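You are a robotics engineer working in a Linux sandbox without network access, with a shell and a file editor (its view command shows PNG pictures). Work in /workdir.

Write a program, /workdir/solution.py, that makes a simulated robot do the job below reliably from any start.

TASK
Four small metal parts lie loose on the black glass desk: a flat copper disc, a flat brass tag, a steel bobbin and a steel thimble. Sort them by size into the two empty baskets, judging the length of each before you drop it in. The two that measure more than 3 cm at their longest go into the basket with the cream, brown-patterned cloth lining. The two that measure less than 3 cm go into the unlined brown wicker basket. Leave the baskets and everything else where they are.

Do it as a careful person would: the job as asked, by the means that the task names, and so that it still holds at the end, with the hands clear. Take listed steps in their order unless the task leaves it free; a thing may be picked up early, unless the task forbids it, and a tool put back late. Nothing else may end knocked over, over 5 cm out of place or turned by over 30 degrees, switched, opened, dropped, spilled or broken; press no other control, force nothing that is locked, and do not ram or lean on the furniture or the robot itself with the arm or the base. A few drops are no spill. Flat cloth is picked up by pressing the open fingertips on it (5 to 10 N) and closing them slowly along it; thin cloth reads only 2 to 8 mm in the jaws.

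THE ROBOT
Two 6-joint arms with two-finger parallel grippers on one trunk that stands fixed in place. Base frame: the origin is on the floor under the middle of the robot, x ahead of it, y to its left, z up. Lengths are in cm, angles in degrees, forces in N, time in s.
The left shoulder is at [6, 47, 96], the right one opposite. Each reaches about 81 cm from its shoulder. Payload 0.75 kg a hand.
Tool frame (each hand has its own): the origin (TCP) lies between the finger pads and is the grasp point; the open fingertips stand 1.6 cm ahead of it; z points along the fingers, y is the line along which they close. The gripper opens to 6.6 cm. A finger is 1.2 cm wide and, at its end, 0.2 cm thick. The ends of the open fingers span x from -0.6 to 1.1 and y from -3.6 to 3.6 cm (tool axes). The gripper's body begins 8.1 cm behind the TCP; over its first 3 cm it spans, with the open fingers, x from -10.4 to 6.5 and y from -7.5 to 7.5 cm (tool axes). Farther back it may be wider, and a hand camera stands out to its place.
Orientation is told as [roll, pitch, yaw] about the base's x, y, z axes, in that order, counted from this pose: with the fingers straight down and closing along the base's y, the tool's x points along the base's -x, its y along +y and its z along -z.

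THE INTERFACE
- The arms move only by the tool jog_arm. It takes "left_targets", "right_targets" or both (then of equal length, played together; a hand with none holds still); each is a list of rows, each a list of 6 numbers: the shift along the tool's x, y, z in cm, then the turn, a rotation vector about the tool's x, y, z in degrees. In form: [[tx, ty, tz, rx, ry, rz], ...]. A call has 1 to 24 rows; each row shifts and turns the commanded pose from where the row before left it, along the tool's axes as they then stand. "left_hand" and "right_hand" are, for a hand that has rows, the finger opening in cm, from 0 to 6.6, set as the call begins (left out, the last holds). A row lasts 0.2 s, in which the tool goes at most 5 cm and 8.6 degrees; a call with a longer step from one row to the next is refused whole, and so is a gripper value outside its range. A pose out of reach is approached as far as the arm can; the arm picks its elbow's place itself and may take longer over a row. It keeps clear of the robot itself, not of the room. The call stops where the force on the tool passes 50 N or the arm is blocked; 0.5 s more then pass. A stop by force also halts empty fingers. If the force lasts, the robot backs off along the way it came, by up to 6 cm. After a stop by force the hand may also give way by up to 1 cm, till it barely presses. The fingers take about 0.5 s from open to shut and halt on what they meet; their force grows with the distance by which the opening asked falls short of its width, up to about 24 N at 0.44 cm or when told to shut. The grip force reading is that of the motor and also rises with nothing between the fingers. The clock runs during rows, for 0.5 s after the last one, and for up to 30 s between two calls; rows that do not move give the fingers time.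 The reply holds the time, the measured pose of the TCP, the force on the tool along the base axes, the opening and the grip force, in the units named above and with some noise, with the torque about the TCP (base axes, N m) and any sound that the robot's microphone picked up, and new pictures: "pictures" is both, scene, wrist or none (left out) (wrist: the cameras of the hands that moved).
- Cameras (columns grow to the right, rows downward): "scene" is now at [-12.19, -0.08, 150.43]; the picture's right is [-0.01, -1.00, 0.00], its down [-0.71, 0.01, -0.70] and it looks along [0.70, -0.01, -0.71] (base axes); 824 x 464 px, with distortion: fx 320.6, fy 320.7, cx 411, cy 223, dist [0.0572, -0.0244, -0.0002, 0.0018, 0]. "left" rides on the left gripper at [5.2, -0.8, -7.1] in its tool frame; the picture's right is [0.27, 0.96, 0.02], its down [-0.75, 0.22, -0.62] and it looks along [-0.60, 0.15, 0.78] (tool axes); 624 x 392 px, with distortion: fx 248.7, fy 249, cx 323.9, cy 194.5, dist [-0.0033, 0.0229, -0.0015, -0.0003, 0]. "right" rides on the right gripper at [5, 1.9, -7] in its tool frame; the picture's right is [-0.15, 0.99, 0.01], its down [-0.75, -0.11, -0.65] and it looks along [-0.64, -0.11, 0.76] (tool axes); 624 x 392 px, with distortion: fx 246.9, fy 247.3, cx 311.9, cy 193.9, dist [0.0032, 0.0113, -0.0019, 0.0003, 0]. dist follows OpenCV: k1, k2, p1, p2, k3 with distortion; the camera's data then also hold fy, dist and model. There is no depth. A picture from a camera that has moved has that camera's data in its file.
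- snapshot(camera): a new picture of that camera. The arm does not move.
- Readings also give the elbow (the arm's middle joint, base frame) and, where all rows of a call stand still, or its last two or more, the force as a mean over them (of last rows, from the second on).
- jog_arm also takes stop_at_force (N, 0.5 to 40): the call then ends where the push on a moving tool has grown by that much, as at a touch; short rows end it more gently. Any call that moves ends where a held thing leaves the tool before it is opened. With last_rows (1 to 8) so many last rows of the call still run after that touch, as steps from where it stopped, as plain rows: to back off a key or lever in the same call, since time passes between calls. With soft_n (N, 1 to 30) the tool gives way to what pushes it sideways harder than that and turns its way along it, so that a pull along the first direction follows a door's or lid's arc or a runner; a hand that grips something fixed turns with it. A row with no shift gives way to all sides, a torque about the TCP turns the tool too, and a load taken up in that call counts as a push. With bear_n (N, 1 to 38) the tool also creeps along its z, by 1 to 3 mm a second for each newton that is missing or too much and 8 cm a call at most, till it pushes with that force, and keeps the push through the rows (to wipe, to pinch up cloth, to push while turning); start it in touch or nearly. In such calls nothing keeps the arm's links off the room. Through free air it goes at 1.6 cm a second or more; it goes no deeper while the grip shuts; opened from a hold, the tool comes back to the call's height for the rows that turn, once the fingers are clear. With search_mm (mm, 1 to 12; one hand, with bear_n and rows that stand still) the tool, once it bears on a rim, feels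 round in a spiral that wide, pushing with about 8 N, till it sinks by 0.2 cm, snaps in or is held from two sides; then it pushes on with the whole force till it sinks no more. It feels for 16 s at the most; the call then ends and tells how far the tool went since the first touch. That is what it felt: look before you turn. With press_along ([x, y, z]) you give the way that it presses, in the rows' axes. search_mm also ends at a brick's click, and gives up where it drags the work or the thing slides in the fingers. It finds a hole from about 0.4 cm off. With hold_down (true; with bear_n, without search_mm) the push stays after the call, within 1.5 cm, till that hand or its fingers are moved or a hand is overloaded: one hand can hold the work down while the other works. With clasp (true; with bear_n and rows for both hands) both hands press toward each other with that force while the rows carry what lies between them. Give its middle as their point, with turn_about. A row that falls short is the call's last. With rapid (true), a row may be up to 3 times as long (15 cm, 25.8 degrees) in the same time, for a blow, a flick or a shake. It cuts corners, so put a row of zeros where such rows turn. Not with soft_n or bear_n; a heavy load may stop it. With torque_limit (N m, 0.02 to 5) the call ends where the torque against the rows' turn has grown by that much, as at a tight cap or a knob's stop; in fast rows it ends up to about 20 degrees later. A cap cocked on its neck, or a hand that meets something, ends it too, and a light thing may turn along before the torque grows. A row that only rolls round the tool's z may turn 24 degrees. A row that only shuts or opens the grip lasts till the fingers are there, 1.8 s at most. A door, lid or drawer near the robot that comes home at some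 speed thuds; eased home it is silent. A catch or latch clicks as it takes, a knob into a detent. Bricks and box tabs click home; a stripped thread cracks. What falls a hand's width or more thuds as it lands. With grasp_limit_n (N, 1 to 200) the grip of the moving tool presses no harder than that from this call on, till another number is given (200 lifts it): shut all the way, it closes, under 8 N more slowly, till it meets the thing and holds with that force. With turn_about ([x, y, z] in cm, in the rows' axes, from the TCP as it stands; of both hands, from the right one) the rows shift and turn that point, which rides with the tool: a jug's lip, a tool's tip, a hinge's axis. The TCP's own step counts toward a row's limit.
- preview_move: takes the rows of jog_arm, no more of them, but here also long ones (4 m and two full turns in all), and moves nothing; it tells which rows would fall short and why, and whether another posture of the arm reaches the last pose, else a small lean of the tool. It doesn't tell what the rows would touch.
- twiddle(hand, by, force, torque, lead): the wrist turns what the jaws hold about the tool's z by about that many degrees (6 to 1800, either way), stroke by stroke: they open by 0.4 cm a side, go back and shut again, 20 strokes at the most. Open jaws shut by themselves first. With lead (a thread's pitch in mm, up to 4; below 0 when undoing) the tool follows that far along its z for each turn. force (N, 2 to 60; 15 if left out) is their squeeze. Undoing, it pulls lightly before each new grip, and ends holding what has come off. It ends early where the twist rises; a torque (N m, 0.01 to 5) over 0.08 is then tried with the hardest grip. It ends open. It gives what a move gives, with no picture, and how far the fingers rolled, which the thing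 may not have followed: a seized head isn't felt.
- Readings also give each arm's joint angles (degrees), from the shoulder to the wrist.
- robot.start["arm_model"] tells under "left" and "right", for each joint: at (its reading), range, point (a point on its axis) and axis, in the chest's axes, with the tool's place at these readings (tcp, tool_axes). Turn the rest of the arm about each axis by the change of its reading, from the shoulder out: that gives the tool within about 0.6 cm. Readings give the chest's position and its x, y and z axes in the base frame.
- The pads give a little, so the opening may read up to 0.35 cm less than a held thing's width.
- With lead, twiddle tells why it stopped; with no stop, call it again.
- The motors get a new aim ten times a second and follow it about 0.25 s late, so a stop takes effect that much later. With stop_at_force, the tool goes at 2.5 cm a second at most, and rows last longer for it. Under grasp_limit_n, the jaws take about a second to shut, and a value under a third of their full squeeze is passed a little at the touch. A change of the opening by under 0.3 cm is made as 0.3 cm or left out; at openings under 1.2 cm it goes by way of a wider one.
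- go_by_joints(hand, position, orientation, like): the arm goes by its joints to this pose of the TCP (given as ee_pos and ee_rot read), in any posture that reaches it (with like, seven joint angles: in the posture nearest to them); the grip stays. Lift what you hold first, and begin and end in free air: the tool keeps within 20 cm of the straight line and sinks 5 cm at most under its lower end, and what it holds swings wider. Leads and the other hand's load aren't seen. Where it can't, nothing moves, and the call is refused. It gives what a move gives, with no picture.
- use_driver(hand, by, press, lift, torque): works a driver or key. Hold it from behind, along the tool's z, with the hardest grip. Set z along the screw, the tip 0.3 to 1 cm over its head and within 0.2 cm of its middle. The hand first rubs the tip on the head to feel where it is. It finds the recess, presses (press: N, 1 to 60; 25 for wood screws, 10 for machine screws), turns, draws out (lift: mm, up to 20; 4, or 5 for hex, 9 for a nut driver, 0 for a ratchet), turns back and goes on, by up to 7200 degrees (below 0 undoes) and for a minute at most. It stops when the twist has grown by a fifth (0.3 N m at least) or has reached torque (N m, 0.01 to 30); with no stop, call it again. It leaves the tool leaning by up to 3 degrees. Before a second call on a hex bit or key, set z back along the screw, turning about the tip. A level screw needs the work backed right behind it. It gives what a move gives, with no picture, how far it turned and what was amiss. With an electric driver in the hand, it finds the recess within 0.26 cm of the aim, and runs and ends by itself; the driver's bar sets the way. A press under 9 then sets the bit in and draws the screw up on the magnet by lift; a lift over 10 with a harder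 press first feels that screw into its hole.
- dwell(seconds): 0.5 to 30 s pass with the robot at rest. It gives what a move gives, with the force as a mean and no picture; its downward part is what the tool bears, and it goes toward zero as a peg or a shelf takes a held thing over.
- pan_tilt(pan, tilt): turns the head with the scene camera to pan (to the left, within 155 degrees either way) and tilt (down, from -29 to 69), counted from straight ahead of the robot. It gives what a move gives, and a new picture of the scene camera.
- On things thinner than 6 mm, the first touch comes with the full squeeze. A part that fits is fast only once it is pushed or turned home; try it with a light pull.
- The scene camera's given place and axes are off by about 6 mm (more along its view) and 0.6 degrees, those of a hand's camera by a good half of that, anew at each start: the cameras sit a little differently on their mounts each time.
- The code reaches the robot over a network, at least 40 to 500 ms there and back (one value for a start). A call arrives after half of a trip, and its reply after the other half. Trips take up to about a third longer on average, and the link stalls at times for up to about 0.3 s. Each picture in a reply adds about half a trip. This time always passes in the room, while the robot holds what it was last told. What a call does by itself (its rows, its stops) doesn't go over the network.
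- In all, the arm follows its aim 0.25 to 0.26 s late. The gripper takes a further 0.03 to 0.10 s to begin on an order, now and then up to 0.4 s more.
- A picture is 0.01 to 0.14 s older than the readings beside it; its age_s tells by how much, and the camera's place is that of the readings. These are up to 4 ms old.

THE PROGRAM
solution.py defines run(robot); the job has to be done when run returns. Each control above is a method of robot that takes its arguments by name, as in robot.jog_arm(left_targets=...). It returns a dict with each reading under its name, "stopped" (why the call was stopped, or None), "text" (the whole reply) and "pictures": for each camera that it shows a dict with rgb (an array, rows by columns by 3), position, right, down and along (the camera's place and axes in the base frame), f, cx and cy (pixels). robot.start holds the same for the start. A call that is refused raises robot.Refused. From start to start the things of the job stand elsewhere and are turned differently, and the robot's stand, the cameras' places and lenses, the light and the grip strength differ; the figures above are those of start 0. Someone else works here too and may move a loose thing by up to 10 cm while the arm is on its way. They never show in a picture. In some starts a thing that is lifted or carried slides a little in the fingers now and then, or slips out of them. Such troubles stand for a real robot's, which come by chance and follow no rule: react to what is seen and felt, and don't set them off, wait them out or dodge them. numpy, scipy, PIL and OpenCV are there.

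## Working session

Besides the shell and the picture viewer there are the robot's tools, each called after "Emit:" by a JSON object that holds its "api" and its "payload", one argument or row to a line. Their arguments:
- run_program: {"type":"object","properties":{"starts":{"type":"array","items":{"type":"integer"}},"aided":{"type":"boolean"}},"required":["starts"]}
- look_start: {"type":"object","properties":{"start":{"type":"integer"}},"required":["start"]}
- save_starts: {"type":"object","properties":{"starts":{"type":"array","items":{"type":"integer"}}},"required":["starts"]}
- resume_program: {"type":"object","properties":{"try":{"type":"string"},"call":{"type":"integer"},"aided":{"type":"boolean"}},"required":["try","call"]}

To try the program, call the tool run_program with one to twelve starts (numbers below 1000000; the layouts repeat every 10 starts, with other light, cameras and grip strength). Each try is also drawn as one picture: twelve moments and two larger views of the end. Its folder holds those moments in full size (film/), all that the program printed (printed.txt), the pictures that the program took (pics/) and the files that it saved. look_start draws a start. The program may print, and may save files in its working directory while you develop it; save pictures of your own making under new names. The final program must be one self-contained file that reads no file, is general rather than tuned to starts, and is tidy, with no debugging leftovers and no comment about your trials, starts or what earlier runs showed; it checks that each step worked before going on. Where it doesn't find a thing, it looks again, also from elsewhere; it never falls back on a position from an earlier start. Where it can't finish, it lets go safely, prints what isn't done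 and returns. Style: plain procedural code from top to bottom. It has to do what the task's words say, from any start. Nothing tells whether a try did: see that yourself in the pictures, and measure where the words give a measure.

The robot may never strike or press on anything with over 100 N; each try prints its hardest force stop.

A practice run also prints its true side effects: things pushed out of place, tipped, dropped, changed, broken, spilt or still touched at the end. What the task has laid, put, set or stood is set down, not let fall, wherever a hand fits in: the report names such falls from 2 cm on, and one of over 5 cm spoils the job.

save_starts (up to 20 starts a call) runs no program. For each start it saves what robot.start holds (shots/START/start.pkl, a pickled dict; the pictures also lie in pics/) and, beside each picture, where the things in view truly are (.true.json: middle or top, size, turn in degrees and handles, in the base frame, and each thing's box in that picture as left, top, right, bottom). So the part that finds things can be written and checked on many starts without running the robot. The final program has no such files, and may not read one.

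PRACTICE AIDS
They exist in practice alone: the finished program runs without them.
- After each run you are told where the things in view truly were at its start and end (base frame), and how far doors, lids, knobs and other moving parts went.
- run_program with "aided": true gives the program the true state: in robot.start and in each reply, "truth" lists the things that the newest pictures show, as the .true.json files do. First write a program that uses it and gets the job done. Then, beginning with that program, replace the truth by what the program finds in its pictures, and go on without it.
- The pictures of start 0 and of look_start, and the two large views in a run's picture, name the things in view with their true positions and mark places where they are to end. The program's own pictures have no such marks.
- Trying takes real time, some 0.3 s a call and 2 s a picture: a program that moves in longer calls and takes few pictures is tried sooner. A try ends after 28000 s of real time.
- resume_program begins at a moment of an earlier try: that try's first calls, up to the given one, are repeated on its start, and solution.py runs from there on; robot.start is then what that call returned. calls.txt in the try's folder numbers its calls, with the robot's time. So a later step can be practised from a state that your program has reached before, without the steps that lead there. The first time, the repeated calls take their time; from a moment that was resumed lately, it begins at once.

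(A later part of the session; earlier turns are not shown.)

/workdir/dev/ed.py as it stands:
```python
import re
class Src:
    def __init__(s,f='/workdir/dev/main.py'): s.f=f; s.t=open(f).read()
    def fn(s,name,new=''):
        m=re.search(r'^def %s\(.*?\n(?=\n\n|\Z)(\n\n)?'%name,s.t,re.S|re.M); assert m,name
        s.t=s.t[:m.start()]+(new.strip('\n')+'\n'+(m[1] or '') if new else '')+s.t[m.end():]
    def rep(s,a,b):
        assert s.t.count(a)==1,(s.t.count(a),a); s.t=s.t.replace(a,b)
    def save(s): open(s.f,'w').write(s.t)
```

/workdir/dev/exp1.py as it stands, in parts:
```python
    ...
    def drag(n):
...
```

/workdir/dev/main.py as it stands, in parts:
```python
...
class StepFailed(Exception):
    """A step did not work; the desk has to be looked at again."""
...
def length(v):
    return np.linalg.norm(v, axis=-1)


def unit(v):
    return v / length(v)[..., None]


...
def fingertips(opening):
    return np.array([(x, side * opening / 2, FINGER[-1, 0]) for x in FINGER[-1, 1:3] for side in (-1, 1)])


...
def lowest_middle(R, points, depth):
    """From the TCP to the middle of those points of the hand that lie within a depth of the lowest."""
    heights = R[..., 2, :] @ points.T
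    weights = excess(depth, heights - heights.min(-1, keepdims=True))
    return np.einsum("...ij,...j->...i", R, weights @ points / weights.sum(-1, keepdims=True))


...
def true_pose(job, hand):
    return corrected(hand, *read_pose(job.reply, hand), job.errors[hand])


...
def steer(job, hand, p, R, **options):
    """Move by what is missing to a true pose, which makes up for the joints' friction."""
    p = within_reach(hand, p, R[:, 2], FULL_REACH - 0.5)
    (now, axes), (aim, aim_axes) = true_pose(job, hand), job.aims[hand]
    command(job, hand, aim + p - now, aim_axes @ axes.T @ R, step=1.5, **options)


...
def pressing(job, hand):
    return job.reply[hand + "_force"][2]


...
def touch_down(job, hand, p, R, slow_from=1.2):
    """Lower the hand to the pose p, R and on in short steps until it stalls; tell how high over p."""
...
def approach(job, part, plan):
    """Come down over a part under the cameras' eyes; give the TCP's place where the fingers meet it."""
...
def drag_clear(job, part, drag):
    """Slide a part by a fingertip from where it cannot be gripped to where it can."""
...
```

```bash
cd /workdir; sed -n 800,1200p dev/main.py; cat dev/mk.sh; cat dev/tail.py
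```

```text
    job.leads = []
    for xy, spacing in places:
        if all(length(xy - empty) >= spacing for empty in job.empty_places):
            part = inspect(job, min(SHOULDERS, key=lambda hand: length(xy - SHOULDERS[hand][:2])), xy)
            if part:
                return part
            job.empty_places.append(xy)
    return None


# ---------------------------------------------------------------- choosing poses

def cheapest(cost, bounds):
    best = differential_evolution(lambda x: cost(*x), bounds, popsize=40, maxiter=12 * len(bounds), seed=0,
                                  tol=0, atol=0.02, polish=False, vectorized=True, updating="deferred")
    return best.x, best.fun


def strain(job, hand, p, R):
    """A cost for poses near the limits of the arm, or far round from where its wrist now is."""
    z, roll = R[..., 2], wrist_roll(hand, p, R)
    distance = forearm(hand, p, z)[1]
    return (30 * excess(distance, PLANNED_REACH) + 0.1 * excess(distance, PLANNED_REACH - 3)
            + (excess(np.abs(roll), PLANNED_ROLL) + excess(LEAST_BEND, wrist_bend(hand, p, z))
               + excess(wrist_bend(hand, travelling(job, p), z), MOST_BEND)) / DEGREE
            + np.abs(roll - wrist_roll(hand, *job.aims[hand])) / 16)


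def room(job, hand, p, R, points, others=()):
    """The least gap round the hand at a pose and on the way straight down to it."""
    offsets = points @ np.swapaxes(R, -1, -2)
    gaps = [clearance(job, within_reach(hand, p + UP * lift, R[..., 2])[..., None, :] + offsets, others)
            for lift in (0, 8)]
    body = p[..., None, :] + offsets[..., points[:, 2] < -6, :]
    gaps.append((body[..., 2] - job.desk).min(-1))
    gaps.append((body[..., 0] - SHOULDERS[hand][0]).min(-1) - 10)
    return np.min(gaps, axis=0)


def awkwardness(job, hand, p, R, points, part):
    """A cost for working on a part at a pose: for strain, for lack of room and for a slanting view."""
    gap = room(job, hand, p, R, points, part.others)
    sight_line = unit(UP * 4 + R @ (job.mounts[hand] - TIP))
    return (strain(job, hand, p, R) + 1.5 * excess(3.0, gap) ** 2 + 10 * excess(1.3, gap)
            + (np.arccos(sight_line[..., 2]) / DEGREE / 40) ** 2)


def fits(job, hand, p, R, points):
    return room(job, hand, p, R, points) > -0.3 and length(within_reach(hand, p, R[:, 2]) - p) < 0.5


def crowding(job, hands, part):
    """For each surveyed place, a cost for being far from these hands or near an edge or another thing."""
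    places = job.survey.places
    taken = [xy for xy in job.survey.clear_specks if length(xy - part.xy) > 4] + job.setbacks
    return (2 * excess(7, job.survey.margins)
            + sum(excess(length(places - SHOULDERS[hand][:2]), 59) for hand in hands)
            + sum(2 * excess(8, rim_distance(basket, places)) for basket in job.baskets.values())
            + sum(2 * excess(7, length(places - xy)) for xy in taken))


def plan_look(job, hand, xy):
    """A pose, as low as is safe, whose camera looks straight down on xy between the fingertips."""
    points = hand_points(6.6)
    for basket in job.baskets.values():
        xy = xy + unit(xy - basket.xy) * excess(4, rim_distance(basket, xy))

    def pose(yaw, pitch, height):
        R = leaning_axes(yaw, pitch, np.arcsin(job.mounts[hand][1] / 10))
        return (np.r_[xy, 0] - R @ job.mounts[hand]) * [1, 1, 0] + np.multiply.outer(job.desk + height, UP), R

    def cost(yaw, pitch, height):
        wanted, R = pose(yaw, pitch, height)
        p = within_reach(hand, wanted, R[..., 2])
        return (length(wanted - p) + strain(job, hand, p, R) + pitch / DEGREE / 20 + height / 5
                + 3 * excess(4.0, room(job, hand, p, R, points)))

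    bounds = [(-np.pi, np.pi), (24 * DEGREE, 42 * DEGREE), (7.5, TRAVEL_HEIGHT)]
    p, R = pose(*cheapest(cost, bounds)[0])
    return within_reach(hand, p, R[:, 2]), R


def grip_offset(part, R):
    """From the desk under a part to the TCP, with the fingertips on the desk and the pads' middle on the part."""
    z = np.linspace(-0.6, 1.6, 23)
    x = np.linspace(np.interp(z, FINGER[:, 0], FINGER[:, 1]), np.interp(z, FINGER[:, 0], FINGER[:, 2]), 9)
    pad = np.c_[x.ravel(), np.zeros(x.size), np.tile(z, 9)]
    return UP * tip_drop(R, part.width + 2)[..., None] - lowest_middle(R, pad, part.middle + 0.2) * [1, 1, 0]


def plan_grasp(job, hand, part):
    """The roomiest upright grasp: level for a flat part, and across the width of an oblong one."""
    points, foot = hand_points(part.width + 2), on_desk(job, part.xy)
    flat, oblong = part.length > LENGTH_LIMIT, part.length > 1.3 * part.width

    def cost(yaw, pitch, tilt):
        R = leaning_axes(yaw, pitch, tilt)
        return (awkwardness(job, hand, foot + grip_offset(part, R), R, points, part) + (tilt / DEGREE / 10) ** 2
                + (pitch / DEGREE / (18 if flat else 30)) ** 2 + 300 * oblong * np.sin(yaw - part.yaw) ** 2)

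    most_tilt = 0 if flat else 20 * DEGREE
    angles, price = cheapest(cost, [(-np.pi, np.pi), (-MOST_LEAN, MOST_LEAN), (-most_tilt, most_tilt)])
    R = leaning_axes(*angles)
    offset = grip_offset(part, R)
    return SimpleNamespace(hand=hand, R=R, angles=angles, offset=offset, way_up=UP, opening=part.width + 2,
                           price=price, possible=fits(job, hand, foot + offset, R, points))


def plan_drag(job, hand, part):
    """A way to put the shut fingertips on top of a part and slide it to free glass nearby, or None."""
    places = job.survey.places
    costs = crowding(job, [hand], part) + np.abs(length(places - part.xy) - 6)
    for basket in job.baskets.values():
        distances = rim_distance(basket, np.linspace(part.xy, places, 10))
        costs += 20 * excess(min(distances[0, 0], 3.0), distances.min(0))
    shift = np.r_[places[costs.argmin()] - part.xy, 0]
    stations = on_desk(job, part.xy) + np.outer([0, 0.3, 1], shift)
    points = np.array([point for point in hand_points(0) if point[2] < -2])

    def offset(R):
        return UP * part.middle - lowest_middle(R, fingertips(0.5), 0.08) - 0.1 * unit(shift)

    def cost(yaw, pitch, tilt):
        R = leaning_axes(yaw, pitch, tilt)
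        return (np.max([awkwardness(job, hand, at + offset(R), R, points, part) for at in stations], axis=0)
                + (pitch / DEGREE / 40) ** 2 + (tilt / DEGREE / 30) ** 2)

    R = leaning_axes(*cheapest(cost, [(-np.pi, np.pi)] + [(-MOST_LEAN, MOST_LEAN)] * 2)[0])
    if not all(fits(job, hand, at + offset(R), R, points) for at in stations):
        return None
    return SimpleNamespace(hand=hand, R=R, offset=offset(R), way_up=UP + 0.35 * unit(shift), opening=0, shift=shift)


def plan_release(job, hand, basket, points):
    """The lowest pose with the fingertips well inside a basket and the hand clear of it, or None."""
    def pose(x, y, height, yaw, pitch, tilt):
        R = leaning_axes(yaw, pitch, tilt)
        return np.stack([basket.xy[0] + x, basket.xy[1] + y, job.desk + height], -1) - R @ TIP, R

    def cost(x, y, height, yaw, pitch, tilt):
        p, R = pose(x, y, height, yaw, pitch, tilt)
        gap = room(job, hand, p, R, points)
        return (strain(job, hand, p, R) + height + 8 * excess(1.6, gap) + 0.5 * excess(3.5, gap)
                + 8 * excess(rim_distance(basket, (p + R @ TIP)[..., :2]), -4.5)
                + (pitch / DEGREE / 40) ** 2 + (tilt / DEGREE / 20) ** 2)

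    top = rim_height(job, basket) - job.desk + 4
    p, R = pose(*cheapest(cost, [(-9, 9), (-9, 9), (1.5, top), (-np.pi, np.pi),
                                 (-MOST_LEAN, MOST_LEAN), (-MOST_LEAN / 2, MOST_LEAN / 2)])[0])
    p = within_reach(hand, p, R[:, 2])
    inside = rim_distance(basket, (p + R @ TIP)[:2]) < -3.5
    return (p, R) if inside and room(job, hand, p, R, points) > 0.8 else None


def plan_set_down(job, part, grasp):
    """A pose that stands a held part on free glass, as it stood before, where both hands reach it."""
    places, hand, points = job.survey.places, grasp.hand, hand_points(grasp.opening)
    xy = places[np.argmin(crowding(job, SHOULDERS, part) + 0.05 * length(places - part.xy))]

    def pose(yaw):
        R = leaning_axes(yaw, *grasp.angles[1:])
        return on_desk(job, xy) + grip_offset(part, R), R

    def cost(yaw):
        return strain(job, hand, *pose(yaw)) + excess(4.0, room(job, hand, *pose(yaw), points))

    return xy, *pose(*cheapest(cost, [(-np.pi, np.pi)])[0])


# ---------------------------------------------------------------- handling a part

def choose_route(job, part):
    """The hand that picks a part up, and the one that can let it go lowest in its basket."""
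    grasps = {hand: plan_grasp(job, hand, part).price for hand in SHOULDERS}
    releases = {hand: plan_release(job, hand, job.baskets[part.basket], hand_points(part.width + 2))
                for hand in SHOULDERS}
    routes = [(grasps[first] + release[0][2] + 3 * (first != last), first, last)
              for first in SHOULDERS for last, release in releases.items() if release]
    if not routes:
        raise StepFailed(f"the {part.basket} basket is out of reach")
    return min(routes)[1:]


def still_there(job, part):
    """Refine a part's place by the last hand picture. False if it should show there and does not."""
    view = hand_view(job, part.hand, job.reply)
    border = part.shapes[-1].border
    steepness = unit(view.position - border.mean(0))[2]
    if steepness < (0.6 if part.length > LENGTH_LIMIT else 0.85):
        return True
    if sight(job, part, 1.2):
        calibrate(job)
        return True
    return not (in_sight(job, view, border) & (basket_gap(job, view, border) > 0.5)).all()


def check_way_down(job, hand):
    """Break off if a basket has been moved or the hand has met something."""
    follow_baskets(job)
    if pressing(job, hand) > TOUCH_FORCE:
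        raise StepFailed("the hand met something on its way down")


def approach(job, part, plan):
    """Come down over a part under the cameras' eyes; give the TCP's place where the fingers meet it."""
    hand, R = plan.hand, plan.R

    def place(lift):
        return on_desk(job, part.xy) + plan.offset + plan.way_up * lift

    rise(job, hand)
    go(job, hand, travelling(job, place(15.0)), R)
    set_opening(job, hand, plan.opening)
    for move, lift in ((go, 15.0), (go, 8.0), (steer, 3.5)):
        move(job, hand, place(lift), R, pictures="both")
        check_way_down(job, hand)
        if not still_there(job, part) and not setbacks_at(job, part.xy):
            raise StepFailed("the part no longer shows where it was")
    job.untouched = []
    return place(0.0)


def drag_clear(job, part, drag):
    """Slide a part by a fingertip from where it cannot be gripped to where it can."""
    hand, highest = drag.hand, part.middle + 1.0
    if not -0.7 < touch_down(job, hand, approach(job, part, drag), drag.R, highest) < highest:
        raise StepFailed("the fingers did not meet the top of the part")
    (start, R), force = true_pose(job, hand), pressing(job, hand)
    for goal in np.linspace(start, start + drag.shift, int(length(drag.shift)) + 2)[1:]:
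        steer(job, hand, np.r_[goal[:2], true_pose(job, hand)[0][2]], R)
        if true_pose(job, hand)[0][2] < start[2] - 0.6 or pressing(job, hand) > force + 5:
            raise StepFailed("the fingers are off the part")
    job.setbacks.append(part.xy)
    job.leads = [part.xy + drag.shift[:2]]


def pick_up(job, part, grasp):
    """Touch the desk on both sides of a part and pinch it."""
    hand = grasp.hand
    if not grasp.possible:
        raise StepFailed("no hand can get at the part")
    if touch_down(job, hand, approach(job, part, grasp), grasp.R) > (0.8 if job.touches else 1.5):
        raise StepFailed("the fingers met something above the desk")
    touch = hand, read_pose(job.reply, hand), opening_of(job, hand)
    if abs(set_opening(job, hand, 0) - part.width + 0.1) > 1.0:
        set_opening(job, hand, max(opening_of(job, hand), part.width) + 1)
        raise StepFailed("the fingers did not close on the part")
    job.touches.append(touch)
    calibrate(job)


def holding(job, hand):
    return opening_of(job, hand) > 0.15 and job.reply[hand + "_finger_force"] > 5


def let_go(job, hand):
    """Open, rise a little and make sure that the fingers are empty."""
    p, R = true_pose(job, hand)
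    opening = opening_of(job, hand) + 1.8
    for lift in (4.5, 5.5, 6.5):
        set_opening(job, hand, opening)
        go(job, hand, p + UP * lift, R, step=1.2)
        steer(job, hand, p + UP * lift, R)
        if set_opening(job, hand, 0) < 0.15:
            return
    raise StepFailed("the part stays between the fingers")


def put_in_basket(job, part, grasp):
    """Carry the held part over its basket, lower it as far as the hand fits in, and let go."""
    hand, basket = grasp.hand, job.baskets[part.basket]
    ring = np.pad(compass(12) * [part.length / 2, part.width / 2] @ turn2(part.yaw), ((0, 0), (0, 1)))
    release = plan_release(job, hand, basket, np.r_[hand_points(part.width + 2), TIP + ring @ grasp.R])
    if not release:
        raise StepFailed(f"the {part.basket} basket is out of reach")
    p, R = release
    rise(job, hand)
    go(job, hand, travelling(job, p), R, step=2.5)
    for move, z in ((steer, rim_height(job, basket) + 4), (steer, p[2] + 2.5)):
        move(job, hand, np.r_[p[:2], z], R, pictures="scene")
        check_way_down(job, hand)
    steer(job, hand, p, R)
    if not holding(job, hand):
        raise StepFailed("the part has left the fingers")
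    let_go(job, hand)
    job.put[part.basket] += 1


def put_on_desk(job, part, grasp):
    """Stand the held part where both hands reach it."""
    hand = grasp.hand
    xy, p, R = plan_set_down(job, part, grasp)
    rise(job, hand)
    go(job, hand, travelling(job, p), R, step=2.5)
    go(job, hand, p + UP * 12, R, step=2.0, pictures="scene")
    check_way_down(job, hand)
    go(job, hand, p + UP * 5, R, step=2.0)
    if touch_down(job, hand, p, R) > 0.8:
        job.setbacks.append(xy)
        raise StepFailed("the fingers met something above the desk")
    job.leads = [xy]
    let_go(job, hand)


def deliver(job, part, grasp, to_basket):
    """Put the held part into its basket, or else on the desk. Note where it went if it slips out."""
    hand, basket = grasp.hand, job.baskets[part.basket]
    for put in [put_in_basket] * (3 if to_basket else 0) + [put_on_desk] * 3:
        try:
            return put(job, part, grasp)
        except StepFailed as failure:
            print(f"Carrying was broken off: {failure}.")
            if not holding(job, hand):
                break
    else:
        set_opening(job, hand, part.width + 2)
    p, R = true_pose(job, hand)
    tip = p + R @ TIP
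    if rim_distance(basket, tip[:2]) > -3.5:
        job.leads, job.empty_places = [tip[:2]], []
    elif tip[2] < rim_height(job, basket):
        job.put[part.basket] += 1
    else:
        job.slipped_in[part.basket] += 1
        job.empty_places = []


def sort_part(job, part):
    """Take a measured part one step on: clear of a tight spot, to the other hand, or into its basket."""
    try:
        hand, last_hand = choose_route(job, part)
        if hand != part.hand:
            again = inspect(job, hand, part.xy)
            if not again or not again.same_as_last:
                raise StepFailed("the part no longer shows where it was")
            part = again
        print(f"A part measures {part.length:.1f} cm, so it belongs in the {part.basket} basket.")
        grasp = plan_grasp(job, hand, part)
        dearest = DEAREST_GRASPS[min(setbacks_at(job, part.xy), len(DEAREST_GRASPS) - 1)]
        drag = (grasp.price > dearest or not grasp.possible) and plan_drag(job, hand, part)
        if drag:
            return drag_clear(job, part, drag)
        pick_up(job, part, grasp)
    except StepFailed:
        job.setbacks.append(part.xy)
        raise
    deliver(job, part, grasp, hand == last_hand)


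def run(robot):
    job = SimpleNamespace(
        robot=robot, reply=robot.start, aims={hand: read_pose(robot.start, hand) for hand in SHOULDERS},
        desk=USUAL_DESK_HEIGHT, errors={name: np.zeros(6) for name in USUAL_ERRORS},
        mounts={}, finger_pictures=dict.fromkeys(SHOULDERS, 0), parts=[], untouched=[], touches=[],
        leads=[], empty_places=[], setbacks=[], put=dict.fromkeys(BASKETS, 0), slipped_in=dict.fromkeys(BASKETS, 0))
    for hand in SHOULDERS:
        fit_camera_mount(job, hand)
    searches_left = 2
    for _ in range(ROUNDS):
        try:
            for hand in SHOULDERS:
                park(job, hand)
                if opening_of(job, hand) < 6.3:
                    set_opening(job, hand, 6.6)
            part = find_part(job)
            if part:
                sort_part(job, part)
                continue
        except StepFailed as failure:
            print(f"Looking again: {failure}.")
            continue
        searches_left -= 1
        job.empty_places = []
        if not searches_left or all(job.put[kind] + job.slipped_in[kind] >= PARTS_PER_BASKET for kind in BASKETS):
            break
    for hand in [*SHOULDERS] * 2:
        try:
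            park(job, hand)
        except StepFailed as failure:
            print(f"The {hand} hand did not get clear: {failure}.")
    for kind, count in job.put.items():
        if count + job.slipped_in[kind] < PARTS_PER_BASKET:
            print(f"Not done: only {count} of {PARTS_PER_BASKET} parts are known to be in the {kind} basket.")
cd /workdir && cat dev/main.py dev/tail.py > solution.py && python -c "import ast;ast.parse(open('solution.py').read())" && wc -l dev/main.py


# ======== development logging
import pickle as _pickle, time as _time, traceback as _tb, sys as _sys
_LOG, _NOTES, _T = [], [], {}
_PARTS = ('thimble', 'steel bobbin', 'copper disc', 'brass fob')
np.set_printoptions(precision=2, suppress=True, linewidth=200)
def _note(*a): _NOTES.append('%3d ' % (len(_LOG) - 1) + ' '.join(('%.2f' % x if isinstance(x, (float, np.floating)) else str(x)) for x in a))
def _keep(name, kw, r):
    d = dict(r); d['call'] = name; d['kw'] = kw
    d['tag'] = '/'.join(f.name for f in _tb.extract_stack() if f.name in _STEPS)
    d['pictures'] = {c: dict(p, rgb=cv2.imencode('.png', np.asarray(p['rgb'], np.uint8), [cv2.IMWRITE_PNG_COMPRESSION, 1])[1]) for c, p in (r.get('pictures') or {}).items()} if not _REPLAY else {}
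    _LOG.append(d)
    if r.get('pictures'):
        for t in r.get('truth', []):
            o = _T.get(t['name'])
            if o and 'centre' in t and t['name'] != 'paper stack' and (t['centre'][2] < 86) and length(np.array(o['centre']) - t['centre']) > 0.3: _note('   TRUE MOVE', d['tag'], t['name'], o['centre'], t['centre'], t['size'], t.get('yaw'))
            _T[t['name']] = t
    if r.get('stopped'): _note('   STOP', d['tag'], r['stopped'][:80])
    return r
_REPLAY = False
_STEPS = 'park rise touch_down locate_baskets measure inspect pick_up drag_clear let_go put_in_basket put_on_desk set_opening'.split()
class _Proxy:
    def __init__(s, robot): s.r = robot; s.Refused = robot.Refused; s.start = _keep('start', {}, robot.start)
    def __getattr__(s, n): return lambda **kw: _keep(n, kw, getattr(s.r, n)(**kw))
def _near(xy):
    c = [(length(xy - _T[n]['centre'][:2]), n) for n in _PARTS if n in _T]
    return (min(c)[1], xy - _T[min(c)[1]]['centre'][:2]) if c else ('?', xy)
def _wrap(name, after):
    f = globals()[name]
    def g(*a, **k):
        t = _time.process_time(); out = f(*a, **k); after(out, _time.process_time() - t, *a, **k); return out
    globals()[name] = g
def _berr(B): return ' '.join('%s %s q%.2f' % (k[0], (b.xy - (_T[k + ' basket']['centre'][:2] if _T else 0)).round(1), b.quality) for k, b in B.items())
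_wrap('locate_baskets', lambda o, t, job: _note('head', _berr(job.baskets)))
_wrap('inspect', lambda o, t, job, h, xy: _note('inspect', h, xy, *(('None',) if not o else (*_near(o.xy), o.length, o.width, len(o.others), bool(o.from_head), _berr(job.baskets)))))
_wrap('measure', lambda o, t, job, h, s: o or _note('  false shape', s.xy, s.length, s.width, *_near(s.xy)))
_wrap('sight', lambda o, t, job, part, *a: _note('  sight', *((part.shapes[-1].xy - part.xy, part.shapes[-1].length, part.shapes[-1].width) if o else ('MISS',)), 'h', true_pose(job, part.hand)[0][2] - job.desk))
_wrap('calibrate', lambda o, t, job: _note('    cal', *_near(job.parts[-1].xy), 'desk', job.desk - (_T['wicker basket']['foot_top_z'][0] if _T else 0), (job.errors[job.parts[-1].hand] / DEGREE).round(1)))
_wrap('plan_grasp', lambda o, t, job, h, part: _note('  grasp', h, (o.angles / DEGREE).round(), o.possible, 'gap', room(job, h, on_desk(job, part.xy) + o.offset, o.R, hand_points(o.opening), part.others), 'price', o.price, 't', t))
_wrap('plan_drag', lambda o, t, job, h, part: _note('  DRAG', h, *(('None',) if not o else (o.R[:, 2], o.R[:, 1], o.shift, 'gap', room(job, h, on_desk(job, part.xy) + o.offset, o.R, hand_points(0)))), 't', t))
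_wrap('lies_on_desk', lambda o, t, job, part: o or _note('  not on desk', part.xy, *_near(part.xy)))
_wrap('plan_release', lambda o, t, job, h, b, pts: _note('  release', h, *(('None',) if not o else ('tipz', (o[0] + o[1] @ fingertips(0).mean(0))[2] - job.desk, 'lean', np.arccos(-o[1][2, 2]) / DEGREE, 'roll', wrist_roll(h, *o) / DEGREE, 'gap', room(job, h, *o, pts))), 't', t))
_wrap('touch_down', lambda o, t, job, h, p, R, *a: _note('  touch', true_pose(job, h)[0] - p, Rotation.from_matrix(R.T @ true_pose(job, h)[1]).as_rotvec(degrees=True).round(1), job.reply[h + '_force']))
_wrap('pick_up', lambda o, t, job, part, g: _note('PICKED', opening_of(job, g.hand), job.reply[g.hand + '_finger_force']))
_wrap('put_in_basket', lambda o, t, job, *a: _note('PUT', job.put))
_wrap('put_on_desk', lambda o, t, job, *a: _note('RELAYED', job.leads))
_run, _print = run, print
def print(*a):
    _note('>>', *a)
    if 'measures' not in a[0]: _print(a[0][:900 if 'File' in a[0] else 85])
def run(robot):
    try: _run(_Proxy(robot))
    except Exception: print(_tb.format_exc()[-900:])
    finally:
        if not _REPLAY:
            _pickle.dump(_LOG, open('log.pkl', 'wb')); open('notes.txt', 'w').write('\n'.join(_NOTES) + '\n')
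            _print(len(_LOG), 'calls', sum(len(d['pictures']) for d in _LOG), 'pics')
```

```bash
cd /workdir; cat dev/exp3.py; cat dev/t2.py; ls runs | tail -15; df -h . | tail -1; free -m
```

```text
follow_baskets=lambda job: None
_cmd=command
def command(job,hand,goal,axes,step=3.0,pictures='none'): return _cmd(job,hand,goal,axes,step,{'both':'wrist','scene':'none'}.get(pictures,pictures))
def _axes(z,y):
    z=unit(np.array(z)); y=np.array(y); y=unit(y-z*(y@z)); return np.stack([np.cross(y,z),y,z],-1)
_RZ=Rotation.from_euler('z',-6,degrees=True).as_matrix()
_P1=_RZ@_axes((.65,.38,-.66),(-.75,.22,-.62)); _P2=_RZ@_axes((.65,.36,-.67),(-.25,-.73,-.64))
_D1=_RZ@np.array([-.92,-.39,0]); _D2=_RZ@np.array([-1,-.1,0.])
def _corner(R,d,b): return R,d,UP*1.1-lowest_middle(R,fingertips(.5),.08)-b*d
def _face(R,d,b):
    n=R[:,1]*-np.sign(R[2,1]); tip=R@TIP+n*.25
    return R,d,UP*(1.1+tip_drop(R,.5))-(tip+b*unit(n*[1,1,0])-.3*unit(R[:,2]*[1,1,0]))*[1,1,0]
_V={'P1b.1':_corner(_P1,_D1,.1),'P1b.4':_corner(_P1,_D1,.4),'P1b.8':_corner(_P1,_D1,.8),'face':_face(_P1,_D2,.55),'P2b.4':_corner(_P2,_D1,.4)}
_AT=(SHOULDERS['left']+_RZ@[60.4,-28.4,0])[:2]
class _Done(Exception): pass
def _thimble(job):
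    h='left'; rise(job,h); set_opening(job,h,6.6); job.setbacks=[]
    job.parts=job.parts[-2:]
    for q in job.parts: q.same_as_last=False
    for _ in range(2):
        part=inspect(job,h,np.array(_T['thimble']['centre'][:2]))
        if part and _near(part.xy)[0]=='thimble': return part
    raise StepFailed('no thimble')
def find_part(job):
    h='left'; locate_baskets(job); job.survey=survey_desk(job)
    names=list(_V); k=int(abs(job.robot.start['left_ee_pos'][0])*100); todo=[names[(k+i)%len(names)] for i in range(2*len(names))]
    part=None
    for _ in range(26):
        if not todo: break
        try:
            part=part or _thimble(job)
            if length(part.xy-_AT)>2:
                g=plan_grasp(job,h,part); g.R=leaning_axes(-30*DEGREE,-32*DEGREE,0); g.offset=grip_offset(part,g.R); g.possible=True
                if room(job,h,on_desk(job,part.xy)+g.offset,g.R,hand_points(4))<1.5: g=plan_grasp(job,h,part)
                pick_up(job,part,g); p=true_pose(job,h)[0]; go(job,h,p+UP*7,g.R)
                p=on_desk(job,_AT)+g.offset; go(job,h,p+UP*7,g.R); touch_down(job,h,p,g.R); let_go(job,h)
                _T['thimble']=dict(_T['thimble'],centre=[*_AT,_T['thimble']['centre'][2]])
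                part=_thimble(job)
            R,d,off=_V[todo[0]]; drag=SimpleNamespace(hand=h,R=R,offset=off,way_up=UP+.35*d,opening=0,shift=7*d)
            p=approach(job,part,drag); t0=_T['thimble']; a=np.array(t0['centre'])
            t=touch_down(job,h,p,R,2.1); start,R=true_pose(job,h); zs=[]; side=np.cross(UP,d)
            for goal in np.linspace(start,start+drag.shift,9)[1:]:
                steer(job,h,np.r_[goal[:2],true_pose(job,h)[0][2]],R); zs.append(true_pose(job,h)[0][2]-start[2])
                if zs[-1]+t<-.85: break
            part=None; part=_thimble(job); b=np.array(_T['thimble']['centre'])
            _note('RESULT',todo.pop(0),'under top %.2f'%(t0['size'][2]-1.1-t),'err %.2f %.2f'%((start-p)@d,(start-p)@side),'moved %.1f %.1f %.1f'%((b-a)@d,(b-a)@side,b[2]-a[2]),np.round(zs,1))
        except StepFailed as e:
            _note('FAILED',str(e)[:60]); part=None
    raise _Done
_run2=_run
def _run(robot):
    try: _run2(robot)
    except _Done: pass
import pickle,sys
from main import *
np.set_printoptions(precision=2, suppress=True, linewidth=220)
L=pickle.load(open(f'/workdir/runs/{sys.argv[1]}/log.pkl','rb'))
for i in range(int(sys.argv[2]),int(sys.argv[3])):
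    d=L[i]; h='left' if 'left_targets' in d['kw'] else 'right'
    if h+'_targets' not in d['kw']: continue
    R=read_pose(L[i-1],h)[1]
    print(i,d['tag'][-14:],R@np.array(d['kw'][h+'_targets'])[:,:3].sum(0),d[h+'_ee_pos'],d[h+'_ee_rot'],'F',d[h+'_force'],d[h+'_torque'],d[h+'_gripper_width'],d[h+'_finger_force'])
017_start101
017_start102
017_start103
017_start104
017_start105
017_start106
017_start107
017_start108
017_start109
018_start1
018_start11
018_start21
018_start31
018_start41
018_start51
/dev/vda        252G  7.7G   74G  10% /
               total        used        free      shared  buff/cache   available
Mem:            3984         324        3536          13         360        3660
Swap:              0           0           0
```

```bash
cd /workdir/dev; grep -h RESULT ../runs/018_start41/notes.txt | head -3; python t2.py 018_start41 66 92; echo; grep -h RESULT ../runs/018_start21/notes.txt | head -2;  python t2.py 018_start21 60 95
```

```text
 81 RESULT P1b.8 under top 1.28 err 0.47 -0.94 moved -0.0 0.6 0.0 [-1.]
166 RESULT face under top 0.71 err -0.26 -0.01 moved 7.5 -0.4 0.0 [-0.1 -0.1 -0.  -0.1 -0.1 -0.1 -0.1 -0.1]
236 RESULT P2b.4 under top 0.29 err -0.23 -0.02 moved 7.4 -0.3 0.0 [-0.1 -0.1 -0.  -0.  -0.  -0.1 -0.1 -0.1]
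66 touch_down [-0.01 -0.02 -0.3 ] [63.6, 12.3, 83.06] [-44.9, -26.5, 89.3] F [-6.7, 5.3, 4.5] [0.15, 0.25, 0.33] 0.0 21.9
67 touch_down [-0.03  0.02 -0.3 ] [63.6, 12.32, 82.76] [-44.9, -26.5, 89.4] F [-8.1, 6.6, 5.0] [0.16, 0.22, 0.34] 0.0 21.8
68 touch_down [-0.06  0.01 -0.3 ] [63.53, 12.4, 82.34] [-44.9, -26.5, 89.4] F [6.2, -7.1, 2.4] [0.16, 0.25, 0.34] 0.0 22.6
69 touch_down [ 0.01 -0.07 -0.3 ] [63.49, 12.4, 82.06] [-44.8, -26.6, 89.3] F [-11.2, 10.3, 5.3] [0.14, 0.24, 0.33] 0.0 22.0
70 touch_down [ 0.02 -0.06 -0.3 ] [63.52, 12.41, 81.64] [-44.7, -26.7, 89.3] F [-21.3, 19.2, 5.0] [0.03, 0.08, 0.14] 0.0 22.1
71 touch_down [-0.01  0.01 -0.3 ] [63.54, 12.35, 81.48] [-44.8, -26.6, 89.3] F [-9.4, 8.3, 4.8] [0.14, 0.26, 0.35] 0.0 21.8
72 touch_down [-0.02  0.02 -0.3 ] [63.6, 12.32, 81.46] [-45.1, -26.4, 89.5] F [1.1, -1.0, 3.2] [0.2, 0.26, 0.37] 0.0 21.9
73  [-0.83 -0.26  0.  ] [63.09, 12.51, 80.45] [-45.0, -27.4, 89.2] F [25.4, -20.9, -2.9] [0.12, 0.11, 0.31] 0.0 21.8
74 rise [-0.09  0.84  8.19] [62.31, 13.04, 86.23] [-42.7, -29.0, 88.2] F [2.0, -2.4, -7.9] [-0.19, -0.21, -0.37] 0.0 21.9
75 rise [-0.81  0.94  8.85] [61.48, 13.95, 95.2] [-43.0, -29.0, 88.8] F [0.1, 0.4, -7.4] [-0.14, -0.31, -0.28] 0.0 22.1
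76 set_opening [0. 0. 0.] [61.43, 13.97, 95.79] [-43.1, -29.0, 88.8] F [-4.5, 4.1, -7.6] [-0.15, -0.32, -0.36] 6.59 0.1
77 inspect [ 0.72 -0.25 -0.61] [62.12, 13.55, 97.26] [-6.7, 28.1, 127.3] F [-23.3, 12.8, -6.4] [-0.1, -0.38, 0.04] 6.59 0.0
78 nspect/measure [-3.36 -1.21  0.04] [58.98, 12.54, 95.31] [-5.9, 28.0, 127.6] F [26.0, -14.8, 2.1] [0.21, 0.38, -0.1] 6.59 0.0
79 nspect/measure [ 4.84  2.94 -0.15] [63.6, 15.35, 97.53] [-6.7, 30.0, 127.5] F [-27.0, 12.5, -6.9] [-0.08, -0.41, 0.09] 6.59 0.0
80 nspect/measure [-1.45 -2.77  0.03] [62.31, 12.85, 97.58] [-6.6, 29.8, 127.5] F [-25.0, 14.9, -4.8] [-0.04, 0.07, -0.05] 6.59 0.1
81 nspect/measure [ 1.68 -1.04 -7.77] [64.01, 11.89, 89.77] [-6.5, 29.5, 127.7] F [-24.5, 14.4, -0.1] [0.19, 0.26, -0.01] 6.59 0.0
82 pick_up/rise [-0.78  0.74  3.88] [63.18, 12.32, 91.09] [-5.5, 27.9, 128.3] F [28.9, -16.9, -1.4] [-0.22, -0.34, 0.05] 6.59 0.0
83 pick_up/rise [-0.89  0.55  3.94] [62.23, 12.82, 94.6] [-5.2, 27.4, 128.4] F [6.1, -3.7, -7.4] [-0.25, -0.34, 0.01] 6.59 0.0
84 pick_up [-0.08 -0.11  0.29] [61.99, 13.04, 95.28] [10.2, -25.8, -43.6] F [-4.0, 4.1, -8.4] [-0.36, -0.32, -0.02] 6.59 0.2
85 pick_up [-0.13 -0.13  0.23] [61.69, 12.95, 96.17] [-1.9, 29.9, 169.9] F [11.4, -6.8, 1.8] [0.05, 0.3, 0.09] 6.59 0.1
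86 up/set_opening [0. 0. 0.] [61.72, 12.92, 96.19] [-1.9, 30.0, 169.8] F [20.2, -14.7, 4.2] [0.22, 0.39, 0.13] 4.09 0.0
87 pick_up [ 0.58 -0.46 -2.58] [62.3, 12.47, 95.76] [-1.0, 31.7, 169.8] F [4.2, -2.3, 7.1] [0.18, 0.41, 0.08] 4.09 0.1
88 pick_up [ 1.23 -1.03 -7.  ] [63.46, 11.63, 88.19] [-1.7, 30.8, 169.0] F [-19.7, 14.0, 1.3] [0.15, 0.41, 0.13] 4.09 0.0
89 pick_up [ 0.51 -0.6  -4.49] [63.98, 11.12, 83.71] [-1.9, 30.9, 168.3] F [-22.8, 18.0, 2.4] [0.22, 0.39, 0.11] 4.09 0.0
90 _up/touch_down [ 0.02 -0.14 -0.7 ] [64.04, 10.88, 82.95] [-2.1, 31.5, 168.4] F [-22.8, 18.0, 3.1] [0.22, 0.39, 0.12] 4.09 0.1
91 _up/touch_down [-0.05  0.09 -1.53] [64.12, 10.61, 81.93] [-1.4, 32.2, 168.2] F [3.9, -4.2, 5.3] [0.22, 0.4, 0.1] 4.09 0.0

 92 RESULT P2b.4 under top 0.85 err 0.51 -1.10 moved 7.5 0.1 0.0 [-0.  -0.  -0.  -0.  -0.  -0.  -0.1 -0. ]
161 RESULT P1b.1 under top 0.48 err -0.11 0.11 moved 7.8 -0.5 0.0 [-0.  -0.  -0.  -0.  -0.1 -0.  -0.  -0.1]
60  [ 0.27 -0.31 -1.64] [59.64, 11.1, 97.0] [-45.2, 23.0, 133.3] F [3.1, -2.7, 5.3] [0.14, 0.34, 0.32] 0.0 23.1
61  [ 2.33  0.56 -7.02] [61.65, 11.51, 89.47] [-45.0, 21.9, 132.9] F [-20.5, 19.2, 1.8] [0.15, 0.26, 0.3] 0.0 23.4
62  [ 1.7   0.42 -4.62] [63.48, 11.93, 84.9] [-45.6, 22.3, 132.7] F [-21.3, 18.2, 4.3] [0.25, 0.14, 0.32] 0.0 23.3
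63 touch_down [0.61 0.75 0.17] [64.1, 12.61, 84.99] [-45.6, 22.5, 132.8] F [-21.1, 18.4, 2.4] [0.16, 0.03, 0.22] 0.0 22.7
64 touch_down [ 0.02  0.04 -1.52] [64.21, 12.5, 83.9] [-45.3, 22.7, 132.5] F [-3.0, 1.8, 4.4] [0.13, 0.27, 0.37] 0.0 23.1
65 touch_down [ 0.    0.03 -0.3 ] [64.21, 12.51, 83.64] [-45.3, 22.8, 132.5] F [-1.6, -0.2, 5.1] [0.14, 0.27, 0.36] 0.0 23.6
66 touch_down [ 0.02  0.   -0.3 ] [64.24, 12.55, 83.31] [-45.3, 22.9, 132.5] F [-1.7, 1.2, 4.5] [0.12, 0.21, 0.27] 0.0 23.1
67 touch_down [ 0.02 -0.04 -0.3 ] [64.21, 12.62, 82.68] [-45.2, 22.5, 132.6] F [-21.9, 20.3, 5.8] [0.02, 0.05, 0.09] 0.0 23.3
68 touch_down [-0.02 -0.03 -0.3 ] [64.18, 12.65, 82.44] [-45.2, 22.3, 132.6] F [-16.8, 14.4, 5.2] [0.13, 0.26, 0.3] 0.0 23.2
69 touch_down [-0.03 -0.02 -0.3 ] [64.18, 12.65, 82.15] [-45.2, 22.3, 132.7] F [-15.5, 13.7, 5.7] [0.16, 0.23, 0.32] 0.0 22.6
70 touch_down [-0.05 -0.   -0.3 ] [64.23, 12.64, 82.13] [-45.3, 22.6, 132.6] F [-4.4, 4.1, 4.8] [0.21, 0.24, 0.35] 0.0 23.4
71 touch_down [-0.  -0.  -0.3] [64.23, 12.65, 81.81] [-45.4, 22.6, 132.6] F [-5.1, 2.9, 4.4] [0.21, 0.25, 0.34] 0.0 22.2
72 touch_down [-0.04 -0.04 -0.3 ] [64.26, 12.68, 81.62] [-45.5, 22.7, 132.5] F [-19.3, 18.9, 7.5] [0.04, 0.13, 0.16] 0.0 23.0
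73 touch_down [ 0.  -0.  -0.3] [64.32, 12.61, 81.6] [-45.5, 23.1, 132.6] F [-6.4, 6.1, 7.3] [0.14, 0.25, 0.36] 0.0 23.1
74  [-0.84 -0.26 -0.  ] [63.9, 12.6, 81.57] [-46.5, 23.3, 132.3] F [20.4, -18.6, 4.6] [0.05, 0.1, 0.31] 0.0 23.0
75  [-1.26 -0.53 -0.02] [62.74, 12.13, 81.55] [-45.6, 22.9, 132.4] F [19.5, -17.2, 5.4] [0.29, -0.09, 0.27] 0.0 22.6
76  [-0.94 -0.31 -0.02] [61.76, 11.75, 81.55] [-45.3, 23.0, 132.6] F [18.9, -17.8, 5.5] [0.13, 0.11, 0.3] 0.0 22.6
77  [-0.8  -0.2  -0.01] [60.94, 11.54, 81.54] [-45.1, 23.2, 132.6] F [18.3, -17.1, 4.7] [0.13, 0.04, 0.32] 0.0 22.8
78  [-0.82 -0.25 -0.01] [60.13, 11.31, 81.55] [-45.4, 23.2, 132.4] F [17.0, -16.3, 4.0] [0.15, 0.08, 0.32] 0.0 22.8
79  [-0.85 -0.29 -0.01] [59.3, 11.04, 81.52] [-45.3, 23.2, 132.4] F [16.3, -17.1, 4.8] [0.09, 0.05, 0.37] 0.0 23.1
80  [-0.86 -0.28 -0.01] [58.47, 10.71, 81.51] [-45.3, 23.2, 132.4] F [16.2, -15.5, 4.5] [0.04, 0.01, 0.21] 0.0 22.7
81  [-0.87 -0.21 -0.01] [57.63, 10.41, 81.51] [-45.4, 23.2, 132.3] F [15.1, -15.3, 4.3] [0.06, 0.0, 0.2] 0.0 22.9
82 rise [0.71 0.1  9.04] [57.38, 10.56, 87.18] [-45.3, 20.6, 132.4] F [-0.9, 1.6, -8.6] [-0.22, -0.16, -0.37] 0.0 23.1
83 rise [ 0.33 -0.15  8.26] [57.68, 10.35, 95.59] [-45.6, 20.9, 132.7] F [-1.2, 1.4, -6.6] [-0.2, -0.3, -0.26] 0.0 23.4
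84 set_opening [0. 0. 0.] [57.65, 10.4, 95.78] [-45.6, 21.0, 132.7] F [13.9, -15.8, -1.9] [0.1, 0.23, 0.26] 6.59 0.0
85 inspect [ 2.74 -0.58 -1.05] [60.68, 11.94, 95.49] [34.0, -14.7, -69.1] F [10.4, -10.2, -3.8] [0.03, -0.12, -0.06] 6.59 0.1
86 inspect [ 2.08 -1.51 -0.4 ] [63.68, 13.63, 97.75] [-25.5, 22.2, 93.4] F [-26.7, 13.6, -5.8] [-0.1, -0.3, 0.01] 6.59 0.2
87 inspect [0.41 0.16 0.  ] [64.14, 13.81, 97.78] [-13.6, 30.9, 115.3] F [-27.7, 14.4, -7.1] [-0.11, -0.42, 0.04] 6.59 0.0
88 inspect [-6.17 -2.02 -0.03] [58.3, 12.02, 95.61] [-11.3, 21.6, 113.2] F [24.8, -15.9, 1.1] [-0.28, -0.34, 0.02] 6.59 0.0
89 nspect/measure [-4.92  1.3   0.18] [53.27, 13.4, 95.94] [-11.3, 21.3, 113.1] F [20.0, -13.2, 1.3] [0.21, 0.43, -0.03] 6.59 0.0
90 nspect/measure [ 7.65 -0.21 -0.27] [60.58, 13.02, 97.71] [-12.3, 23.0, 113.7] F [-26.8, 15.8, -6.8] [-0.13, -0.4, 0.03] 6.59 0.1
91 nspect/measure [-2.88 -1.83  0.03] [58.01, 11.41, 95.53] [-11.2, 21.4, 113.5] F [26.9, -16.7, 4.2] [0.21, 0.44, -0.01] 6.59 0.0
92 nspect/measure [ -0.51   0.15 -11.48] [57.98, 11.25, 86.89] [-12.5, 23.3, 113.0] F [4.8, -2.2, 5.8] [0.3, 0.3, 0.0] 6.59 0.1
93 pick_up/rise [0.39 0.04 6.1 ] [57.77, 11.35, 89.58] [-10.9, 21.2, 113.7] F [0.5, -0.7, -8.7] [-0.27, -0.28, -0.02] 6.59 0.2
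94 pick_up/rise [ 0.28 -0.11  5.37] [58.02, 11.11, 95.12] [-10.9, 21.6, 113.8] F [-1.1, 0.4, -8.6] [-0.29, -0.27, -0.02] 6.59 0.0
```

```bash
cd /workdir/dev; grep -v "sight\|  cal" ../runs/018_start31/notes.txt | tail -70 | cut -c1-200
```

```text
161 FAILED no thimble
163 inspect left [69.3 18.4] None
164 inspect left [69.3 18.4] None
164 FAILED no thimble
166 inspect left [69.3 18.4] None
167 inspect left [69.3 18.4] None
167 FAILED no thimble
169 inspect left [69.3 18.4] None
170 inspect left [69.3 18.4] None
170 FAILED no thimble
172 inspect left [69.3 18.4] None
173 inspect left [69.3 18.4] None
173 FAILED no thimble
177   false shape [66.64 23.31] 2.12 1.15 thimble [-2.66  4.91]
177 inspect left [69.3 18.4] None
178 inspect left [69.3 18.4] None
178 FAILED no thimble
180 inspect left [69.3 18.4] None
181 inspect left [69.3 18.4] None
181 FAILED no thimble
183 inspect left [69.3 18.4] None
184 inspect left [69.3 18.4] None
184 FAILED no thimble
186 inspect left [69.3 18.4] None
187 inspect left [69.3 18.4] None
187 FAILED no thimble
189 inspect left [69.3 18.4] None
190 inspect left [69.3 18.4] None
190 FAILED no thimble
192 inspect left [69.3 18.4] None
193 inspect left [69.3 18.4] None
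193 FAILED no thimble
195 inspect left [69.3 18.4] None
196 inspect left [69.3 18.4] None
196 FAILED no thimble
198 inspect left [69.3 18.4] None
199 inspect left [69.3 18.4] None
199 FAILED no thimble
201 inspect left [69.3 18.4] None
202 inspect left [69.3 18.4] None
202 FAILED no thimble
204 inspect left [69.3 18.4] None
207   false shape [66.33 23.15] 1.76 1.19 thimble [-2.97  4.75]
207 inspect left [69.3 18.4] None
207 FAILED no thimble
209 inspect left [69.3 18.4] None
210 inspect left [69.3 18.4] None
210 FAILED no thimble
212 inspect left [69.3 18.4] None
213 inspect left [69.3 18.4] None
213 FAILED no thimble
215 inspect left [69.3 18.4] None
216 inspect left [69.3 18.4] None
216 FAILED no thimble
218 inspect left [69.3 18.4] None
219 inspect left [69.3 18.4] None
219 FAILED no thimble
221 inspect left [69.3 18.4] None
222 inspect left [69.3 18.4] None
222 FAILED no thimble
226   false shape [66.4  23.34] 1.80 1.15 thimble [-2.9   4.94]
226 inspect left [69.3 18.4] None
227 inspect left [69.3 18.4] None
227 FAILED no thimble
229 inspect left [69.3 18.4] None
230 inspect left [69.3 18.4] None
230 FAILED no thimble
232 inspect left [69.3 18.4] None
233 inspect left [69.3 18.4] None
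233 FAILED no thimble
```

```bash
cd /workdir/dev; cp main.py old/main_018.py; cat > /tmp/e.py <<'EOF'
from ed import *
s=Src()
s.rep("lowest_middle(R, fingertips(0.5), 0.08) - 0.1 * unit(shift)","lowest_middle(R, fingertips(0.5), 0.08) - 0.5 * part.middle * unit(shift)")
s.fn('drag_clear','''def drag_clear(job, part, drag):
    """Slide a part by a fingertip from where it cannot be gripped to where it can."""
    hand, lowest, highest = drag.hand, -0.7, part.middle + 1.0
    p = approach(job, part, drag)
    if not lowest < touch_down(job, hand, p, drag.R, highest) < highest:
        raise StepFailed("the fingers did not meet the top of the part")
    (start, R), force = true_pose(job, hand), pressing(job, hand)
    for goal in np.linspace(start, start + drag.shift, int(length(drag.shift)) + 2)[1:]:
        steer(job, hand, np.r_[goal[:2], true_pose(job, hand)[0][2]], R)
        if true_pose(job, hand)[0][2] - p[2] < lowest or pressing(job, hand) > force + 5:
            raise StepFailed("the fingers are off the part")
    job.setbacks.append(part.xy)
    job.leads = [part.xy + drag.shift[:2]]
''')
s.save()
EOF
PYTHONPATH=. python /tmp/e.py; diff old/main_018.py main.py; sh mk.sh
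```

```text
920c920
<         return UP * part.middle - lowest_middle(R, fingertips(0.5), 0.08) - 0.1 * unit(shift)
---
>         return UP * part.middle - lowest_middle(R, fingertips(0.5), 0.08) - 0.5 * part.middle * unit(shift)
1024,1025c1024,1026
<     hand, highest = drag.hand, part.middle + 1.0
<     if not -0.7 < touch_down(job, hand, approach(job, part, drag), drag.R, highest) < highest:
---
>     hand, lowest, highest = drag.hand, -0.7, part.middle + 1.0
>     p = approach(job, part, drag)
>     if not lowest < touch_down(job, hand, p, drag.R, highest) < highest:
1030c1031
<         if true_pose(job, hand)[0][2] < start[2] - 0.6 or pressing(job, hand) > force + 5:
---
>         if true_pose(job, hand)[0][2] - p[2] < lowest or pressing(job, hand) > force + 5:
1183 dev/main.py
```

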